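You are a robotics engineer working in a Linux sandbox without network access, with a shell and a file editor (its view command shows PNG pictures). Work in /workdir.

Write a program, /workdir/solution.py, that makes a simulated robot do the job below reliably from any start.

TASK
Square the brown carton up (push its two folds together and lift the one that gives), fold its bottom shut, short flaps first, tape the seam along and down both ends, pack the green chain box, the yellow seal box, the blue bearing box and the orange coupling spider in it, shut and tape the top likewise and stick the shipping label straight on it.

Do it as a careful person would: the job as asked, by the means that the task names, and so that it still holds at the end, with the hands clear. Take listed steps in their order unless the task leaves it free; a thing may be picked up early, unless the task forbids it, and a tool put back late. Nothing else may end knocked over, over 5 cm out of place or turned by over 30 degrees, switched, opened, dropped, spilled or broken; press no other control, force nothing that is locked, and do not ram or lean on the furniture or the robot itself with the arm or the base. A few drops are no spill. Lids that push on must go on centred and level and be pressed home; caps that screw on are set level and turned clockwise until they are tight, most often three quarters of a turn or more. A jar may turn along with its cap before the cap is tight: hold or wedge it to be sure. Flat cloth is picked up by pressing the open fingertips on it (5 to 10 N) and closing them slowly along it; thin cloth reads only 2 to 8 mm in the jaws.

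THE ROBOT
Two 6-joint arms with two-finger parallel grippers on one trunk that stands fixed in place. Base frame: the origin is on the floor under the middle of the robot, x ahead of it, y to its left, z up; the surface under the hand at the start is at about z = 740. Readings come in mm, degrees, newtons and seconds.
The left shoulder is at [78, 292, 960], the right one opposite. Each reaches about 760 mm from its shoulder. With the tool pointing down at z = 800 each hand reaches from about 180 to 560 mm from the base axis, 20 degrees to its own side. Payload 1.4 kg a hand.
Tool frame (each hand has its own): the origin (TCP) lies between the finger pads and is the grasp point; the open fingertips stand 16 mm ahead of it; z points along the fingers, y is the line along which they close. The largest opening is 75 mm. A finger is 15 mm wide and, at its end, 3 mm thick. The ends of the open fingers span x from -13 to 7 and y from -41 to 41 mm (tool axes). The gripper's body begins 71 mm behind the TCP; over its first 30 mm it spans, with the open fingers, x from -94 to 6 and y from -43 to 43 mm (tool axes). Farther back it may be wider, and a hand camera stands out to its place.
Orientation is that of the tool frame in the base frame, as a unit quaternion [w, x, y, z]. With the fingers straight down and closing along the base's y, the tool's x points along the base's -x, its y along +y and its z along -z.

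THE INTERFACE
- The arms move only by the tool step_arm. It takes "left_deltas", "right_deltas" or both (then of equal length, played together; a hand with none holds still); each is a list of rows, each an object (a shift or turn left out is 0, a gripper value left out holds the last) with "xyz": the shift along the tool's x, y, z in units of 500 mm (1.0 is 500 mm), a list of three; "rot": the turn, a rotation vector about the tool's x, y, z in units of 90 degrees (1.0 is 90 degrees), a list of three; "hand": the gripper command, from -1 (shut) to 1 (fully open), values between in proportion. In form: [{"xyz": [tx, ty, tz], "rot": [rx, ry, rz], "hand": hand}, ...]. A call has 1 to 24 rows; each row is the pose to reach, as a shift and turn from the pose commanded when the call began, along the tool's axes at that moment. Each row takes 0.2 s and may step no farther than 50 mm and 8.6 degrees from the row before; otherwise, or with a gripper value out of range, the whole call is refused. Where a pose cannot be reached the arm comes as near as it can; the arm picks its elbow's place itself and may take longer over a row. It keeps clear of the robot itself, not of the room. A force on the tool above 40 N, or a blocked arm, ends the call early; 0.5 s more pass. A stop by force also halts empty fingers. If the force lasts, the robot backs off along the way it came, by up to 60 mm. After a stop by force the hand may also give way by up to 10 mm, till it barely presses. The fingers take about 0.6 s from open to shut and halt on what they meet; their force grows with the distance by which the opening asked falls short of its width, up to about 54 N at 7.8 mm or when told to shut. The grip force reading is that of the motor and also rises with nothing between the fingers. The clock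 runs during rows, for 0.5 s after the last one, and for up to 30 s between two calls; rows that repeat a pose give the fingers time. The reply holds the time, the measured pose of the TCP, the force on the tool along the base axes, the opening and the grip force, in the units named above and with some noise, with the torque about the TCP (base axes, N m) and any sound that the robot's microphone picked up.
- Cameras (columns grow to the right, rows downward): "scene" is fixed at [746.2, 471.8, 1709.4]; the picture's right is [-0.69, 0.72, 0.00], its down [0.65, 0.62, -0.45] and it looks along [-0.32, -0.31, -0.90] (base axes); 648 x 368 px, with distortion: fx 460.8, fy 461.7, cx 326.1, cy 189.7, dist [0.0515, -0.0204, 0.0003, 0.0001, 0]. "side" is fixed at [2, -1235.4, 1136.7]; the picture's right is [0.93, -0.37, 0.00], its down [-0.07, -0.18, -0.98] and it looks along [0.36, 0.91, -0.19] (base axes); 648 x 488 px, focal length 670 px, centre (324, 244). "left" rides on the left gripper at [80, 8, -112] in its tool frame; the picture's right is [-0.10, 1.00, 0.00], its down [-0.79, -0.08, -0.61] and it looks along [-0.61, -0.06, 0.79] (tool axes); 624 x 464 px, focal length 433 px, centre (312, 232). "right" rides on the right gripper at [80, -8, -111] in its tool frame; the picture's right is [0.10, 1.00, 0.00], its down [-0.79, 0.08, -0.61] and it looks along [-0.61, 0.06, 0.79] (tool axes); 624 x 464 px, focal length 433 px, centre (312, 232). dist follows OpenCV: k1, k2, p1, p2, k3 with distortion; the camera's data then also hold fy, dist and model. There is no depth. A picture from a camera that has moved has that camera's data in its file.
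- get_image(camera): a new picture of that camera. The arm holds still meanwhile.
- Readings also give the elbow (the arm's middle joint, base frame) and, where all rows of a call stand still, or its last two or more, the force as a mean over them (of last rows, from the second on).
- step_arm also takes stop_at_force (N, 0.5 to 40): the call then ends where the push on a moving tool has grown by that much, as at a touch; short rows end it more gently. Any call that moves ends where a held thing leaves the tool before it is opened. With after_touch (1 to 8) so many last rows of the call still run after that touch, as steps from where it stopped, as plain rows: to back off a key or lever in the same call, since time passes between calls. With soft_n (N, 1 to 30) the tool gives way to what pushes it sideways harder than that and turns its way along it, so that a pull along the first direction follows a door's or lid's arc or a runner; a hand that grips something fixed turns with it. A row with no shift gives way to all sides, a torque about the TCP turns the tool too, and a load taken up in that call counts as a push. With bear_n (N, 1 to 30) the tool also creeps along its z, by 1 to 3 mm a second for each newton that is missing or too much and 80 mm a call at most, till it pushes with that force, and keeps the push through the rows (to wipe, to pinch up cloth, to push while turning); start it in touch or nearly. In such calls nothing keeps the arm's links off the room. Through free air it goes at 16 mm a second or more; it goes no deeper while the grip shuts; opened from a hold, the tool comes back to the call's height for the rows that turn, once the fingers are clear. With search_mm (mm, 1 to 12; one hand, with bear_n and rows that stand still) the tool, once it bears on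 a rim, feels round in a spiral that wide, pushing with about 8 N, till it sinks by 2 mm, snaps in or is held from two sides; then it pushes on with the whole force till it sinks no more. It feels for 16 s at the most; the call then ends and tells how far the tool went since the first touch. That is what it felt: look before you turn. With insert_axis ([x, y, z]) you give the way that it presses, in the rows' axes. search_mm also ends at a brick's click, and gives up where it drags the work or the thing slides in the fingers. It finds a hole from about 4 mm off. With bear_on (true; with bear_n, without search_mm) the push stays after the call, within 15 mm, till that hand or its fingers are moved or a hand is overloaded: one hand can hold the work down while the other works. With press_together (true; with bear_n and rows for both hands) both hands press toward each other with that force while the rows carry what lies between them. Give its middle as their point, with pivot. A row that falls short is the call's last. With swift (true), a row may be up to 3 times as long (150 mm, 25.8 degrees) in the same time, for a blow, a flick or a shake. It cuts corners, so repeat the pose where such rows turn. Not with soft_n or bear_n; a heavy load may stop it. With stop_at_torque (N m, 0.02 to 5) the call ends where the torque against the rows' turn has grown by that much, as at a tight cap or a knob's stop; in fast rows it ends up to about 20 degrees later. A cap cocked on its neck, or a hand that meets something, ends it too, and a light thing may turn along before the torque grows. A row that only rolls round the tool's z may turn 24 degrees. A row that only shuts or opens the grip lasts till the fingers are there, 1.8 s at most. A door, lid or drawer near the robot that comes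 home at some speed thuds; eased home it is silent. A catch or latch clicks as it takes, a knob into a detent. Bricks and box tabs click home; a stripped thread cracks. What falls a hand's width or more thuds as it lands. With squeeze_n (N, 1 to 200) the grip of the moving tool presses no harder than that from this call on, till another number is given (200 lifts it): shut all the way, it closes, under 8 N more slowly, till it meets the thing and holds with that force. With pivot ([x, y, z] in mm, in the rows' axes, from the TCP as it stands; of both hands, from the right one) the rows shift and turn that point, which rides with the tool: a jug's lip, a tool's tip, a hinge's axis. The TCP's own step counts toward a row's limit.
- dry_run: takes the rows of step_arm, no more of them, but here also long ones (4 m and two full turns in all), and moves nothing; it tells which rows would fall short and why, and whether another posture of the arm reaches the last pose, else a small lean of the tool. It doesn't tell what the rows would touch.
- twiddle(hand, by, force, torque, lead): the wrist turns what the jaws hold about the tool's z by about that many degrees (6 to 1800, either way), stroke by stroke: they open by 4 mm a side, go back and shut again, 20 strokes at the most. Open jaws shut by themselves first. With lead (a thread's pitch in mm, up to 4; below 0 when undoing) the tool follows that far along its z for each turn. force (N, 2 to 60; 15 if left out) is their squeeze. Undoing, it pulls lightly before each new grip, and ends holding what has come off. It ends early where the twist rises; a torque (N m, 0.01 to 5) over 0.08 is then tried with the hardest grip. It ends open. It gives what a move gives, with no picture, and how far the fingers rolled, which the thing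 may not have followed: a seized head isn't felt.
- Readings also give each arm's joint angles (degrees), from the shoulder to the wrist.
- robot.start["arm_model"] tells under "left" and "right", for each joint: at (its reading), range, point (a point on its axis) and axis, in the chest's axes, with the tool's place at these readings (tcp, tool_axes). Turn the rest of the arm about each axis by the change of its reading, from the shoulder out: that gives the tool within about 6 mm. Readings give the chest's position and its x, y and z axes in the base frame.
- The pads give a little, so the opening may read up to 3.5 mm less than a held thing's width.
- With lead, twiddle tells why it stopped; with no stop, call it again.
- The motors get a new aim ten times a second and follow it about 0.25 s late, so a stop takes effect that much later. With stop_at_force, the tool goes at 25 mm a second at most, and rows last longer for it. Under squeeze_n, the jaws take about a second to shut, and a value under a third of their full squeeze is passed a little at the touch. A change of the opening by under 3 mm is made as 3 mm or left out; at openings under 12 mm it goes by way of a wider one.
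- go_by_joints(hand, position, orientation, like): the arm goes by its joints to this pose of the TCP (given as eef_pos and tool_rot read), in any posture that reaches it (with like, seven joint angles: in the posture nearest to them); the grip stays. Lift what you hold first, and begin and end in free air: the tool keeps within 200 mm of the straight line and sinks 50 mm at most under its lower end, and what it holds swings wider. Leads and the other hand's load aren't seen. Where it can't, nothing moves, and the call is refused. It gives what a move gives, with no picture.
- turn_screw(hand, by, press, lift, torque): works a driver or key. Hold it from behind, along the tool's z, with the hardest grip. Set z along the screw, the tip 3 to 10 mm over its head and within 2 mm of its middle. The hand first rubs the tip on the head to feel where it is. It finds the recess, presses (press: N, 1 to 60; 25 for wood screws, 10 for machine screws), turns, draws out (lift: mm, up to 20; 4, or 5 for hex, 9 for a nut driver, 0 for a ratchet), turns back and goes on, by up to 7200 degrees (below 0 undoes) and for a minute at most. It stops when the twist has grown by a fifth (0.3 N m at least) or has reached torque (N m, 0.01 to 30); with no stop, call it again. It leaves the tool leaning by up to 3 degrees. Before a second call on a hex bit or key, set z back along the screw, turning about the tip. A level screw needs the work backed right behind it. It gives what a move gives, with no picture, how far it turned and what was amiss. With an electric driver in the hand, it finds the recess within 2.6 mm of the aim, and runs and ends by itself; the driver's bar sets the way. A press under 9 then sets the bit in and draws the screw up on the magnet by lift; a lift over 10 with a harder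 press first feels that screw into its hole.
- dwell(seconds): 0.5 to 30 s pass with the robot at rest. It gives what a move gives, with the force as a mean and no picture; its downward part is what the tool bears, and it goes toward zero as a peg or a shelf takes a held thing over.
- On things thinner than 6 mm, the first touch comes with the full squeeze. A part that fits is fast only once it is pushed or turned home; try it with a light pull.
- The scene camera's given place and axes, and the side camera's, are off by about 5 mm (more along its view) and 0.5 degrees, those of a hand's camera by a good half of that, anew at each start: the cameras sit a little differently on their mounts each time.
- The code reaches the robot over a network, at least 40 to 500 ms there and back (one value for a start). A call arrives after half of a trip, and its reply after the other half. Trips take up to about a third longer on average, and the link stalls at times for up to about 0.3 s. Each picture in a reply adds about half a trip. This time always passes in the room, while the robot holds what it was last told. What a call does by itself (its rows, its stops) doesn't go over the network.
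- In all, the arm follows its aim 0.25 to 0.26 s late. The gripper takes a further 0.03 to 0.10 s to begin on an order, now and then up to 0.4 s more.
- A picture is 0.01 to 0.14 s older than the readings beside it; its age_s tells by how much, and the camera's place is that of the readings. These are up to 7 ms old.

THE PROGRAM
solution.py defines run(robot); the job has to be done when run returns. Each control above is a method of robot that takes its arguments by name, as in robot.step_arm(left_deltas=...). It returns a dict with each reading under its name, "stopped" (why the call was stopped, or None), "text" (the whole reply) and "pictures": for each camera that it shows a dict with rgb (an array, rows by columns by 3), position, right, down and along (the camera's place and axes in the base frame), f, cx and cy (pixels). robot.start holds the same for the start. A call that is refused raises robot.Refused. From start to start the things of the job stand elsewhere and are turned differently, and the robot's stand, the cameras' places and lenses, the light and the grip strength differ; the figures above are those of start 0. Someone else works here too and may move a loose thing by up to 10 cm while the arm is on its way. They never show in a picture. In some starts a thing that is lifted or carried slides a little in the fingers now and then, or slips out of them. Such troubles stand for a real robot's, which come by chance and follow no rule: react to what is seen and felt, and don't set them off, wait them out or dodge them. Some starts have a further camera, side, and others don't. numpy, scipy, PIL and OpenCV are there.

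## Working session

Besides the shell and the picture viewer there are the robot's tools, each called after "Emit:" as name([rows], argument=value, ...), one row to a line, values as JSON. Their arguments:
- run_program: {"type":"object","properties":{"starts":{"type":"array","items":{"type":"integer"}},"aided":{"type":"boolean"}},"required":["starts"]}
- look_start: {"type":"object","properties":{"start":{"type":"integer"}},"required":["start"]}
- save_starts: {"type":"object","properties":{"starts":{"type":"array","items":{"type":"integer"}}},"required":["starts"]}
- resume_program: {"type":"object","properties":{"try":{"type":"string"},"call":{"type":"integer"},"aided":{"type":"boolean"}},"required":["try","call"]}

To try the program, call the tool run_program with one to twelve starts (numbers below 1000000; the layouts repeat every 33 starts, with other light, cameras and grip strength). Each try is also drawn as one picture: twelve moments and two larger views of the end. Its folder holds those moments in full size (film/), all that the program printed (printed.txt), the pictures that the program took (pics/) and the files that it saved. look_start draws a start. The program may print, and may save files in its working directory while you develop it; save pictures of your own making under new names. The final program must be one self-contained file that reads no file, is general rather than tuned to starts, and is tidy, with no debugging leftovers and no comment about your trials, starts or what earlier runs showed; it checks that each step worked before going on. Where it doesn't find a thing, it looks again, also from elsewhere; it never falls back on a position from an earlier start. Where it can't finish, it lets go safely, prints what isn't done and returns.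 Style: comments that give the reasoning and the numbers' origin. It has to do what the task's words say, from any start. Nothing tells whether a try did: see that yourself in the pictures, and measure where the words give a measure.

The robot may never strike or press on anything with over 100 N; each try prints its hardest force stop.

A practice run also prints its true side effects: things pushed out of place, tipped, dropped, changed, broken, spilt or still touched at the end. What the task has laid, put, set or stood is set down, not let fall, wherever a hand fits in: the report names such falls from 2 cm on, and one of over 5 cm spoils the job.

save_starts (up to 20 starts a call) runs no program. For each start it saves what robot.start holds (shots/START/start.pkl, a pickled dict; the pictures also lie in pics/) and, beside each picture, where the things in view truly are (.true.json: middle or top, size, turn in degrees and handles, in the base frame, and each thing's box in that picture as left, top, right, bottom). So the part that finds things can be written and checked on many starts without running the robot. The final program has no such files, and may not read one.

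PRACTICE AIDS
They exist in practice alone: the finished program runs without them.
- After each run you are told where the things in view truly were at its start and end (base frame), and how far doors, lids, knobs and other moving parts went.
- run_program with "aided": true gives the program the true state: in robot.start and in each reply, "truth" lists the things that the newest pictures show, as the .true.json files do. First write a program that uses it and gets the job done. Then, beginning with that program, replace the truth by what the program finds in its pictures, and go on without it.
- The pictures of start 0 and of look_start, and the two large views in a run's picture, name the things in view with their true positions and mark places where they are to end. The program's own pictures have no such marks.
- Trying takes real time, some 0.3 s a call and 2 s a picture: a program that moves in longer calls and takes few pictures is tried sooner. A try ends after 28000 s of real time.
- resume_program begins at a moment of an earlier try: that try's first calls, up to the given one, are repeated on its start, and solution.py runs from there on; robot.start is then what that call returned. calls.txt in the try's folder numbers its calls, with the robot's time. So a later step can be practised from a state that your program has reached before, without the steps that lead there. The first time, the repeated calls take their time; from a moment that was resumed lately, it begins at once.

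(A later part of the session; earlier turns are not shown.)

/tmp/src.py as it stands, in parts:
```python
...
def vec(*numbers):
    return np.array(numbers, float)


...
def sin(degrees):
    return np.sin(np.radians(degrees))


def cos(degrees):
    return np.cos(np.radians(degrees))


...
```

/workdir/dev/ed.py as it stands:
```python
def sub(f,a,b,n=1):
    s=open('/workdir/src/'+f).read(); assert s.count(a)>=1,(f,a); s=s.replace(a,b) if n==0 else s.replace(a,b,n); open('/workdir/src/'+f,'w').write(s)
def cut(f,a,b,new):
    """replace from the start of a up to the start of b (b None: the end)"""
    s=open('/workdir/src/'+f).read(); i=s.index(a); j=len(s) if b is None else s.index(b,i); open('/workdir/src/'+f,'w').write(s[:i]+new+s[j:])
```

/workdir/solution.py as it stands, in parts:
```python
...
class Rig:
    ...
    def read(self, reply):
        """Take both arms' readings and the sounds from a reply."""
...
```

```bash
cd /workdir; cat src/n_label.py; cat dev/tfront.py; cat dev/f_peel.py; cat dev/build.sh
```

```text
# ------------------------------------------------------------------------------------------------------------ labelling

PINCH = 14.0    # how much of the label's free end, which overhangs the feeder by 22 mm, is taken


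def label_place(carton):
    """Where the label's middle goes, on a long flap as the card shows it, and the heading along which it is laid."""
    ahead = carton.lengthwise(30)
    return carton.middle + Z * (HINGE[LONG] + BOARD) + heading(ahead - 90) * 30, ahead


class Pinched:
    """The label in the right fingers. They point along it and `dip` degrees down, close on its faces, and have the
    camera on one `side`. `slip` holds how far it sits too far ahead and to the left, its turn, and its droop."""

    def __init__(self, arm, side, dip):
        self.arm, self.level = arm, tool(-90 * side, 0, (90 - dip) * side)
        self.slip, self.off_the_feeder = vec(0, 0, 0, dip + 11), False

    @property
    def axes(self):
        """Its axes in the tool's."""
        return self.level.T @ turn(Y * self.slip[3]) @ turn(Z * self.slip[2])

    def points(self, count=3):
        """A grid over it, in the tool's axes."""
        middle = vec(LABEL_LENGTH / 2 - PINCH + self.slip[0], self.slip[1], 0)
        return FINGERTIP + patch(middle, (LABEL_LENGTH / 2, LABEL_WIDTH / 2), 0, count) @ self.axes.T

    def blocks(self):
        p, R = self.arm.pose
        return [(p + R @ self.points().mean(0), R @ self.axes, (LABEL_LENGTH / 2, LABEL_WIDTH / 2, 0.2))]

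    def peeling(self, feeder):
        """The way to the label's free end, and up with it at 55 degrees. The fingers bend that end up as they
        shut, so they meet 8 mm above it."""
        free = LABEL_LENGTH - PINCH
        path = ((-40, 25, 75), (-26, 8, 34), (-2, 8, 34), (free * (1 - cos(55)) - 2, free * sin(55) + 8, 0),
                (58, free + 53, 0))
        R = feeder.axes @ self.level
        return [at_tip(feeder.point(PINCH - LABEL_LENGTH / 2 + x, 0, LABEL_HEIGHT + z), R, opening)
                for x, z, opening in path]

    def laying(self, carton):
        """The way that sets the label's far end on the carton, swings the rest down round it, and draws the opened
        fingers back. They stop 12 degrees short of flat, as lower down they would kink the label."""
        (middle, ahead), free = label_place(carton), LABEL_LENGTH - PINCH + self.slip[0]
        R = turn(Z * ahead) @ turn(Y * self.slip[3]) @ self.axes.T
        # Bowed as it is, the label ends up 9 mm short of where a straight one would.
        far = middle + turn(Z * ahead) @ vec(LABEL_LENGTH / 2 + 9, -self.slip[1], 0)
        path = [(self.slip[3], 0, 35, 0)] + [(angle, 0, 0, 0) for angle in np.linspace(self.slip[3], 12, 5)]
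        path += [(12, 12, 0, 12), (12, 30, 4, 12), (12, 50, 20, 12)]
        return [at_tip(far - heading(ahead) * (free * cos(angle) + back) + Z * (free * sin(angle) + up), R, opening)
                for angle, back, up, opening in path]

    def measure(self, rig):
        """Look with the other hand how it hangs. False if it is not made out."""
        p, R = self.arm.pose
        planned, shots = self.slip.copy(), []
        for lowest in (55, 30):
            shots.append(look(rig, rig.other(self.arm), p + self.points(7) @ R.T, (260, 360), lowest,
                              facing=R @ self.axes[:, 2], unlike=shots))
            for k, span in ((1, 16), (0, 14), (2, 24), (1, 8)):
                sweep(shots[-1:], self, self.slip, k, self.slip[k] + np.arange(-span, span + 1, 2.0))
            unknowns = [(self.slip, vec(6, 6, 6, 4)), (shots[-1].wobble, WOBBLE)]
            if fit(shots[-1:], self, unknowns, (10, 6, 4, 3), 4.0) > 0.5:
                return True
            self.slip[:] = planned
        return False


def dabbing(rig, carton, middle, ahead, places):
    """The left hand's way to press the label on, place by place. A wipe would drag the light carton along."""
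    def ways(R):
        tips = [middle + turn(Z * ahead) @ vec(u, v, 0) for u, v in places]
        dabs = [at_tip(tip + Z * up, R, 0, -Z * force)
                for tip in tips for up, force in ((13, 0), (0, 7), (0, 7), (13, 0))]
        return {rig.left: [at_tip(tips[0] + Z * 45, R, 0), *dabs, at_tip(tips[-1] + Z * 45, R, 0)],
                rig.right: [Aim(*rig.right.pose, 12)]}

    options = [ways(tool(180, -pitch, roll)) for roll in (20, 35) for pitch in (25, 35, 15, 0)]
    return best_ways(rig, carton, options)[rig.left]


def turn_for_label(rig, carton):
    """Turn the carton's length to about 40 degrees: so both hands reach the label's ends and miss each other."""
    for _ in range(4):
        was = carton.lengthwise(40)
        if abs(40 - was) < 8:
            return
        slide(rig, carton, vec(*rig.bench.spot[:2], carton.pose[2] + np.clip(40 - was, -30, 30)), was + 90)
    raise Trouble('the shut carton does not turn')


def front_view(feeder, shot):
    """Fit the feeder to a picture from just in front of it, in height too: that far out, the hand is up to 12 mm
    higher than reckoned. False if it is not there."""
    before, reckoned, fits = feeder.pose.copy(), shot.camera[0], []
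    for feeder.ground in TABLE - vec(0, 6, 12):
        search([shot], feeder, 27.5, range(-12, 13, 3), 2.5, 6.0)
        share = fit([shot], feeder, [(feeder.pose, vec(5, 5, 4)), (shot.wobble, 2 * RANGING)], (12, 8, 5, 3, 3), 3.0)
        off = shot.camera[0] - reckoned
        fits.append((share, feeder.ground - off[2], feeder.pose - off * (1, 1, 0)))
        feeder.pose[:], shot.wobble[:] = before, 0
    share, feeder.ground, feeder.pose[:] = max(fits, key=lambda found: found[0])
    if share > 0.55 and norm(feeder.pose - before) < 25 and bears_label(feeder, shot):
        return True
    feeder.ground = TABLE
    return False


def bears_label(feeder, shot):
    """Whether the shot shows the feeder's grey top to be white."""
    pixels = project(shot.camera, patch(feeder.point(10, 0, LABEL_HEIGHT), (30, 32), feeder.pose[2], 9))[0]
    pixels = pixels[lookup(shot.clear, pixels)]
    return len(pixels) > 8 and COLOURS['white'](*shot.sample(shot.hues, pixels[None])[0].T).mean() > 0.35


def peel(rig, carton, feeder):
    """Take the label off the feeder. A last look from just in front of it takes the arm's errors out."""
    arm = rig.right
    rig.go(rig.left, REST)
    for _ in range(3):
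        find(rig, arm, feeder)
        held = max((Pinched(arm, side, dip) for dip in (38, 46) for side in (1, -1)), key=lambda held: min(
            9, *rig.room({arm: held.peeling(feeder)[1:]}, [feeder]), *rig.room({arm: held.laying(carton)}, [carton])))
        rig.go(arm, held.peeling(feeder)[0])
        if front_view(feeder, snap(rig, arm)):
            break
    else:
        raise Trouble('no label is seen on the feeder')
    way = held.peeling(feeder)
    for aim, step in ((way[1], 8), (way[2], 6)):
        rig.move({arm: aim}, step)
        rig.settle({arm: aim}, 1.5, 2)
    rig.grip(arm, 0, squeeze_n=20)
    rig.move({arm: way[3:]}, 6)
    held.off_the_feeder = not bears_label(feeder, snap(rig, arm))
    arm.grasp, arm.load = held, np.column_stack([held.points(), np.full(9, 12)])


def lay(rig, carton, held):
    """Lay the label down. The left hand holds its far end while the right one lets go."""
    left, right = rig.arms
    rig.go(right, held.laying(carton)[0])
    rig.settle({right: held.laying(carton)[0]})
    if not held.measure(rig) and not held.off_the_feeder:
        rig.release(right)
        raise Trouble('the label stayed on the feeder')
    way = held.laying(carton)
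    rig.move({right: way[0]}, 10)
    rig.settle({right: way[0]})
    rig.move({right: way[1:6]}, 6, hold=1)
    rig.release(right)
    try:
        dabs = dabbing(rig, carton, *label_place(carton), [(40, 0)])
        rig.go(left, dabs[0])
        rig.move({left: dabs[1]}, 12)
        rig.settle({left: dabs[1]}, 2.0, 2)
        rig.move({left: dabs[2]}, 6, hold=2)
    finally:
        rig.grip(right, 12, squeeze_n=200)
        rig.move({right: way[6:]}, 5, hold=1)
    rig.go(right, REST)
    rig.move({left: dabs[4:]}, 10)


def press_on(rig, carton, middle, ahead, places):
    """Dab the label at these places, given along and across it from its middle."""
    dabs = dabbing(rig, carton, middle, ahead, places)
    rig.go(rig.left, dabs[0])
    rig.move({rig.left: dabs[1]}, 12)
    rig.settle({rig.left: dabs[1]}, 2.0, 2)
    rig.move({rig.left: dabs[2:]}, 7)


def stuck_label(rig, carton):
    """The label as it is seen on the carton, or None."""
    middle, ahead = label_place(carton)
    label, plan = Thing('label', middle[2] - BOARD / 2), Plan(middle[:2] - 180, middle[:2] + 180, 3.0)
    for _ in range(3):
        label.pose[:] = *middle[:2], ahead
        shot = look(rig, rig.left, patch(middle, (90, 60), ahead), (240, 340), 55)
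        fit([shot], carton, [(shot.wobble, 3 * WOBBLE)], (10, 6, 4))
        if label.locate([shot], plan, norm(plan.xy - middle[:2]) < 60):
            return label
    return None


def stick_label(rig, carton):
    """Lay the label, press it on along its middle, see where it lies, and press its edges on."""
    arm = rig.right
    if not (isinstance(arm.grasp, Pinched) and (len(arm.load) or stuck_label(rig, carton))):
        peel(rig, carton, rig.feeder)
    if len(arm.load):
        lay(rig, carton, arm.grasp)
    middle, ahead = label_place(carton)
    press_on(rig, carton, middle, ahead, [(u, 0) for u in (42, 53, *range(31, -58, -11))])
    label = stuck_label(rig, carton)
    if label is None:
        raise Trouble('the label is not seen on the carton')
    press_on(rig, carton, vec(*label.pose[:2], middle[2]), label.pose[2],
             [(u * side, 24 * side) for side in (1, -1) for u in range(-50, 51, 20)])
    skew = abs(wrap(label.pose[2] - ahead, 180))
    if skew > 8:
        rig.doubts.append(f'the label is {skew:.0f} degrees askew')
# front_view on the stored near looks: new fit against the old one, and the grip depth measured later
import sys,re; sys.path.insert(0,'/workdir/dev')
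from v import *
SH=[]; _f=S.fit
def ff(*a,**k): SH.append(_f(*a,**k)); return SH[-1]
S.fit=ff
def white(fd,s):
    px=S.project(s.camera,S.patch(fd.point(10,0,75),(30,32),fd.pose[2],9))[0]; px=px[S.lookup(s.clear,px)]
    return '%d:%.2f'%(len(px),S.COLOURS['white'](*s.sample(s.hues,px[None])[0].T).mean())
for d in sorted(sum((glob.glob(f'/workdir/runs/{r}_*') for r in sys.argv[1:]),[])):
    d=d.split('/')[-1]; log=open(f'/workdir/runs/{d}/log.txt').read()
    if 'MARK k18' not in log: continue
    n0=[int(l.split()[0]) for l in open(f'/workdir/runs/{d}/trace.txt') if l.split()[2].endswith('peel/go')][-1]+1
    n1=[int(x) for x in re.findall(r'peel move (\d+)',log)]
    rig=load(d+'/k18'); A=[S.Shot(rig.right,q,cv2.imdecode(j,1),hid) for n,h,q,j,hid in pk(f'/workdir/runs/{d}/shots.pkl') if n in [n0]+n1]
    fd=rig.feeder; o=fd.point(-57,0,75); y=fd.pose[2]; SH.clear(); r=S.front_view(fd,A[0]); e=(o-fd.point(-57,0,75))@fd.axes
    sl=re.search(r'pinched \d+ \w+ \S+ \[\s*(\S+)\s+(\S+)',log)
    print(d[9:],r,np.round(np.array(SH)*100).astype(int),np.round(e).astype(int),'short %.0f'%(-e[0]*.79+e[2]*.62),'slip',sl[1],sl[2],*[white(fd,s) for s in A])
def _peelspy(name):
    f=getattr(Rig,name)
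    def g(rig,*a,**k):
        r=f(rig,*a,**k)
        if traceback.extract_stack()[-2].name=='peel' and (name!='move' or isinstance(a[0][rig.right],list)):
            snap(rig,rig.right); fd=rig.feeder
            P('   peel',name,rig.robot.n,(rig.right.tip-fd.point(-LABEL_LENGTH/2,0,LABEL_HEIGHT))@fd.axes,'g%.1f'%rig.right.opening,rig.right.force,fd.pose,tr(rig,'label feeder'))
        return r
    setattr(Rig,name,g)
for _k in('settle','grip','move'): _peelspy(_k)
#!/bin/bash
# dev/build.sh [dev file]  -> solution.py ; without argument builds the final program
cd /workdir
if [ -n "$1" ]; then cat src/[a-y]_*.py src/z_dev.py "$@" > solution.py; else cat src/[a-y]_*.py > solution.py; fi
python3 -m py_compile solution.py
```

```bash
cd /workdir; diff src/n_label.py src_090/n_label.py; diff -rq src src_090; cmp solution.py solution_090.py && echo same
```

```text
20c20
<         self.slip, self.off_the_feeder = vec(0, 0, 0, dip + 11), False
---
>         self.slip = vec(0, 0, 0, dip + 11)
37,38c37
<         """The way to the label's free end, and up with it at 55 degrees. The fingers bend that end up as they
<         shut, so they meet 8 mm above it."""
---
>         """The way to the label's free end, and up with it at 55 degrees."""
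40,41c39
<         path = ((-40, 25, 75), (-26, 8, 34), (-2, 8, 34), (free * (1 - cos(55)) - 2, free * sin(55) + 8, 0),
<                 (58, free + 53, 0))
---
>         path = ((-40, 25, 75), (-24, 0, 34), (0, 0, 34), (free * (1 - cos(55)), free * sin(55), 0), (60, free + 45, 0))
59c57
<         """Look with the other hand how it hangs. False if it is not made out."""
---
>         """Look with the other hand how it hangs."""
69c67
<                 return True
---
>                 return
71d68
<         return False
97,120d93
< def front_view(feeder, shot):
<     """Fit the feeder to a picture from just in front of it, in height too: that far out, the hand is up to 12 mm
<     higher than reckoned. False if it is not there."""
<     before, reckoned, fits = feeder.pose.copy(), shot.camera[0], []
<     for feeder.ground in TABLE - vec(0, 6, 12):
<         search([shot], feeder, 27.5, range(-12, 13, 3), 2.5, 6.0)
<         share = fit([shot], feeder, [(feeder.pose, vec(5, 5, 4)), (shot.wobble, 2 * RANGING)], (12, 8, 5, 3, 3), 3.0)
<         off = shot.camera[0] - reckoned
<         fits.append((share, feeder.ground - off[2], feeder.pose - off * (1, 1, 0)))
<         feeder.pose[:], shot.wobble[:] = before, 0
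<     share, feeder.ground, feeder.pose[:] = max(fits, key=lambda found: found[0])
<     if share > 0.55 and norm(feeder.pose - before) < 25 and bears_label(feeder, shot):
<         return True
<     feeder.ground = TABLE
<     return False
< 
< 
< def bears_label(feeder, shot):
<     """Whether the shot shows the feeder's grey top to be white."""
<     pixels = project(shot.camera, patch(feeder.point(10, 0, LABEL_HEIGHT), (30, 32), feeder.pose[2], 9))[0]
<     pixels = pixels[lookup(shot.clear, pixels)]
<     return len(pixels) > 8 and COLOURS['white'](*shot.sample(shot.hues, pixels[None])[0].T).mean() > 0.35
< 
< 
126a100
>         before = feeder.pose.copy()
130c104,105
<         if front_view(feeder, snap(rig, arm)):
---
>         shot = snap(rig, arm)
>         if feeder.pin(shot, before)[0] > 0.55 and norm(feeder.pose - before) < 18 and has_its_colour(feeder, shot):
140d114
<     held.off_the_feeder = not bears_label(feeder, snap(rig, arm))
149,151c123
<     if not held.measure(rig) and not held.off_the_feeder:
<         rig.release(right)
<         raise Trouble('the label stayed on the feeder')
---
>     held.measure(rig)
Files src/n_label.py and src_090/n_label.py differ
same
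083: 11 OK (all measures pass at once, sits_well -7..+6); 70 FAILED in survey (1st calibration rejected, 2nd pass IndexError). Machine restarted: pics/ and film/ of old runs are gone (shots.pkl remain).
70: left camera overexposed (carton's red channel clipped) -> 'card' mask missed it. Saved starts 200-218 to study camera brightness (don't count those as untried).
'card' colour = lighter+yellower (dev/tcard2.py), spot limited to reach, guard in calibrate. dev/textreme.py ranks saved starts by camera extremes.
Saved starts 200-278 (camera study).
Run 084 = unaided dev on extreme cameras 70,213,246,266,204,233,258,209,242,206,220,222.
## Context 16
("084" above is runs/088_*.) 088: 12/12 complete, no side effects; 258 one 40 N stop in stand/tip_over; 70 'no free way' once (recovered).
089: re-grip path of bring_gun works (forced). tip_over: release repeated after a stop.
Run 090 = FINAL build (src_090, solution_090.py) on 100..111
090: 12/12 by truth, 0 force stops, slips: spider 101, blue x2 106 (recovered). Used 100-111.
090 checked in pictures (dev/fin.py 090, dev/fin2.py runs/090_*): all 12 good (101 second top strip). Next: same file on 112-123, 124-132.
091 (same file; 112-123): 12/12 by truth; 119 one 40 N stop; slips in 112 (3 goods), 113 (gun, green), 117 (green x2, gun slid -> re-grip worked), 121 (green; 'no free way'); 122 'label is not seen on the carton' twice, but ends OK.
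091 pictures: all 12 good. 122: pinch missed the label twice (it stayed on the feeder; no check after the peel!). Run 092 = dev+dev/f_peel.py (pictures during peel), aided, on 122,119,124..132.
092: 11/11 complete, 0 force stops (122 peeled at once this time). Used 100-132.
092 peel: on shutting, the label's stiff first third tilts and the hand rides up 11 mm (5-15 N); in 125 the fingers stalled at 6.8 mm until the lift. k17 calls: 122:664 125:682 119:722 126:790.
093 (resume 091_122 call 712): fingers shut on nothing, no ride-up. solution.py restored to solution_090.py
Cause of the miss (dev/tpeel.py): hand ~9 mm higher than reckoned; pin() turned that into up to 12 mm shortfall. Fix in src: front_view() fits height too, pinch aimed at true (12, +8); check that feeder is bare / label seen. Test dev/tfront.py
```

```bash
cd /workdir/dev; cat > /tmp/e.py <<'EOF'
import sys; sys.path.insert(0,'/workdir/dev')
from ed import *
sub('n_label.py','''"""The way to the label's free end, and up with it at 55 degrees. The fingers bend that end up as they
        shut, so they meet 8 mm above it."""''','''"""The way to the label's free end, and up with it at 55 degrees. The fingers bend that end up as they
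        shut, so they meet 3 mm above it."""''')
sub('n_label.py','''((-40, 25, 75), (-26, 8, 34), (-2, 8, 34), (free * (1 - cos(55)) - 2, free * sin(55) + 8, 0),
                (58, free + 53, 0))''','''((-40, 25, 75), (-26, 3, 34), (-2, 3, 34), (free * (1 - cos(55)) - 2, free * sin(55) + 3, 0),
                (58, free + 48, 0))''')
sub('n_label.py','''that far out, the hand is up to 12 mm
    higher than reckoned.''','''that far out, the hand is up to 8 mm
    higher than reckoned.''')
sub('n_label.py','TABLE - vec(0, 6, 12)','TABLE - vec(0, 6)')
EOF
python3 /tmp/e.py; cat v.py | head -30; export OMP_NUM_THREADS=1; time python3 tfront.py 092 088 083 076
```

```text
import sys,os,pickle,glob,types,numpy as np,cv2
src=''.join(open(f).read() for f in sorted(glob.glob('/workdir/src/[a-y]_*.py')))
S=types.ModuleType('S'); exec(compile(src,'src','exec'),S.__dict__)
open('/tmp/src.py','w').write(src); S.Thing.ground=740.
_si=S.Shot.__init__
def _init(s,arm,reading,rgb,hiding): _si(s,arm,reading,rgb,hiding); s.rgb=rgb
S.Shot.__init__=_init
np.set_printoptions(precision=1,suppress=True,linewidth=200)
def pk(f):
    f=open(f,'rb'); L=[]
    while True:
        try: L.append(pickle.load(f))
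        except EOFError: return L
def q_of(arm,pc):
    # joint readings from the picture's own camera data
    place=np.array(pc['position']); A=np.array([pc['right'],pc['down'],pc['along']]).T
    q0=np.array([0,0,100,70,90,0.]); c,a=arm.camera(q0,np.zeros(6)); p,R=arm.fk(q0)
    tool=A@a.T@R
    return arm.ik(place-tool@(R.T@(c-p)),tool)[0]
def draw(shot,blocks,col=(0,255,255),im=None,sp=4):
    im=shot.rgb.copy() if im is None else im
    cam=shot.camera; i,l,n=blocks.edges(shot,cam,sp)
    if len(i):
        for u,v in S.project(cam,blocks.place(i,l))[0]: im[int(round(v)),int(round(u))]=col
    return im
def mont(ims,cols,sc=1,f='/tmp/m.png'):
    ims=[cv2.resize(i,None,fx=sc,fy=sc,interpolation=cv2.INTER_AREA if sc<1 else cv2.INTER_CUBIC) for i in ims]
    h=max(i.shape[0] for i in ims); w=max(i.shape[1] for i in ims)
    M=np.zeros((h*((len(ims)+cols-1)//cols),w*cols,3),np.uint8)
    for j,i in enumerate(ims): M[h*(j//cols):h*(j//cols)+i.shape[0],w*(j%cols):w*(j%cols)+i.shape[1]]=i
33 True [82 82] [-1  1  1] short 2 slip -3.8 0.3 78:1.00
34 True [75 81] [-10   1   7] short 12 slip 11.9 -2.4 81:1.00
52 True [79 79] [-6  2  3] short 6 slip 5.6 -3.6 81:1.00
55 True [79 79] [-10   4   3] short 10 slip 5.4 -4. 81:1.00
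56 True [85 81] [-5  0  4] short 7 slip 8.8 -2.5 81:1.00
58 True [81 81] [-15   5   9] short 17 slip 8.7 -2.2 81:1.00
59 True [81 75] [0 0 0] short 0 slip 0.6 -5.1 81:1.00
61 True [77 77] [-7 -2  3] short 7 slip -3.3 0.8 81:1.00
63 True [82 82] [-3  1  3] short 5 slip -4.1 -1.1 81:1.00
64 True [82 77] [-9 -2  4] short 10 slip 2.6 -1.1 81:1.00
65 True [73 55] [ 5 -6 -3] short -6 slip -12.6 7.3 81:1.00
68 True [82 82] [-5  0  4] short 7 slip -1.5 1.5 81:1.00
73 True [81 81] [-4  0  3] short 5 slip 1.5 2.7 81:1.00
75 True [81 82] [-9 -2  6] short 11 slip 3. -4. 81:0.99
77 True [80 80] [-6  0  5] short 8 slip 2. 1.5 81:0.99
79 True [81 81] [0 0 0] short -1 slip -0.3 -4. 81:1.00
80 True [83 82] [-2  0  2] short 3 slip -0.7 0.9 81:1.00
81 True [78 78] [-10  -3   6] short 12 slip 16.6 -1. 81:1.00
82 True [96 77] [-4  0  3] short 5 slip 8.5 -0.3 81:1.00
83 True [79 79] [-1 -2  1] short 1 slip -6.8 4.5 81:1.00
86 True [80 80] [-7 -1  3] short 7 slip 2.6 -0.5 80:1.00
96 True [79 59] [-1  0  1] short 2 slip -0.5 4.5 81:1.00
204 True [82 79] [-4  1  2] short 5 slip -2.2 0.6 81:1.00
206 True [80 78] [ 1  0 -1] short -1 slip -6.1 1.9 81:1.00
209 True [80 80] [-3  2  3] short 4 slip 6.6 0.2 79:1.00
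213 True [80 79] [-2  0  2] short 3 slip 4.9 -1.4 81:1.00
220 True [79 76] [-1  0  1] short 2 slip -4.6 2.1 81:1.00
222 True [82 82] [-7  4  3] short 8 slip -1.3 -2.6 81:1.00
233 True [83 83] [-11   0   8] short 14 slip 7.9 -0. 81:1.00
242 True [82 82] [-3  0  2] short 4 slip -6.5 -2.1 81:1.00
246 True [80 80] [-9  4  4] short 10 slip -1.6 1.3 81:1.00
258 True [82 82] [-11  -5   4] short 11 slip 10. 2.3 81:1.00
266 True [81 81] [-12  -1   7] short 14 slip 4.2 3.5 81:1.00
70 True [80 80] [-12  -1   7] short 14 slip 2.7 2. 81:1.00
119 True [76 77] [-7 -2  3] short 7 slip -1.9 -0.5 80:1.00 81:0.00
122 True [78 79] [-12   5   6] short 13 slip 3.7 -5.9 81:1.00 78:0.00
124 True [78 78] [-9  6  3] short 9 slip -1.4 -2.8 81:1.00 79:0.00
125 True [69 72] [-9  5  5] short 10 slip 4.7 -1.5 81:1.00 81:0.00
126 True [83 83] [-2  0  2] short 3 slip -3.1 -3.3 81:1.00 81:0.00
127 True [80 79] [-5  0  4] short 6 slip -1.1 -3. 81:1.00 80:0.00
128 True [82 82] [-2  0  2] short 3 slip -2. -2.5 81:1.00 80:0.00
129 True [84 84] [-3  1  2] short 3 slip -2.8 -0.8 81:1.00 79:0.00
130 True [82 81] [-3  0  2] short 4 slip -0.3 -3.8 80:0.97 80:0.00
131 True [67 79] [-12   5   6] short 13 slip 5.1 -0.6 81:1.00 81:0.00
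132 True [78 59] [-1  0  1] short 1 slip -5.7 6.1 81:1.00 70:0.00
real	0m7.833s
user	0m7.550s
sys	0m0.242s
```

```bash
cd /workdir; dev/build.sh; awk 'length>120{print FILENAME": "FNR}' solution.py; python3 - <<'EOF'
import ast,re,collections
s=open('/workdir/solution.py').read(); t=ast.parse(s)
names=collections.Counter(re.findall(r'[A-Za-z_]\w*',s))
for n in ast.walk(t):
    if isinstance(n,(ast.FunctionDef,ast.ClassDef)) and names[n.name]<2: print('unused',n.name)
for n in t.body:
    if isinstance(n,ast.Assign):
        for x in ast.walk(n.targets[0]):
            if isinstance(x,ast.Name) and names[x.id]<2: print('unused const',x.id)
used=collections.Counter()
for n in ast.walk(t):
    if isinstance(n,ast.Name) and isinstance(n.ctx,ast.Load): used[n.id]+=1
    if isinstance(n,ast.Attribute): used[n.attr]+=1
for n in ast.walk(t):
    if isinstance(n,(ast.FunctionDef,ast.ClassDef)) and not used[n.name] and not n.name.startswith('__'): print('never loaded',n.name)
EOF
grep -n "def pin" -A14 solution.py; grep -n "\.pin(\|has_its_colour" solution.py; wc -l solution.py; python3 -m pyflakes solution.py 2>/dev/null | head; cp -r src src_094; cp solution.py solution_094.py
```

```text
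998:    def pin(self, shot, pose):
999-        """Refine a pose on the edges in a shot; returns the share of edges found, and the new pose."""
1000-        self.pose[:], swing, wobble = pose, 30 if self.kind.period < 180 else 12, shot.wobble.copy()
1001-        search([shot], self, 27.5, np.arange(-swing, swing + 1, 3), 2.5, 6.0)
1002-        share = fit([shot], self, [(self.pose, vec(5, 5, 4)), (shot.wobble, RANGING)], (8, 5, 3, 3), 4.0)
1003-        shot.wobble[:] = wobble
1004-        return share, self.pose.copy()
1005-
1006-    def locate(self, shots, plan, allowed):
1007-        """Find it in the shots: its colours suggest places, and its edges decide. Chance alone puts about 45 % of
1008-        them on some edge, and that is what those out of view count. If it is not found, it keeps its pose."""
1009-        found = [(0, self.pose.copy())]
1010-        for score, self.pose[:] in list(self.suggest(shots, plan, allowed)):
1011-            pose, seen = self.pose.copy(), {shot: shot.shows(self.points(), shot.camera).mean() for shot in shots}
1012-            views = sorted((shot for shot in shots if seen[shot] > 0.6),
--
1869:    def pinch(opening, outside):
1870-        return at_tip(hinge - Z * depth + inward * (opening / 2 - outside), R, opening, -Z * 4)
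1871-
1872-    first = max(0, carton.flaps[k] - 15)
1873-    shut = BOARD + (BOARD + depth * sin(180 - overfold)) / cos(180 - overfold) - 2.5
1874-    above, away = (at_tip(hinge + Z * 110 + inward * inside, tool(near, -pitch - 14), jaws) for inside in (-55, 16))
1875-    return ([above if first < 30 else away, lead(first, 24 if first < 30 else 10, 0), lead(first, 6, 1)]
1876-            + [lead(angle) for angle in np.linspace(first + 10, 100, 7)]
1877-            + [pinch(jaws, 16), pinch(40, 7), pinch(shut, 2), pinch(40, 7), pinch(jaws, 16)]
1878-            + [lead(100, 0, 3), lead(75, 10, 0), away])
1879-
1880-
1881-def fold_short_flaps(rig, carton):
1882-    """Fold both short flaps till they stay level: below 85 degrees they would jam the long ones."""
1883-    overfold = {arm: 157 for arm in rig.arms}
1014:            pins = {shot: self.pin(shot, pose) for shot in views[:3]}
1310:def has_its_colour(thing, shot):
1327:    return has_its_colour(thing, shot)
2670 solution.py
```

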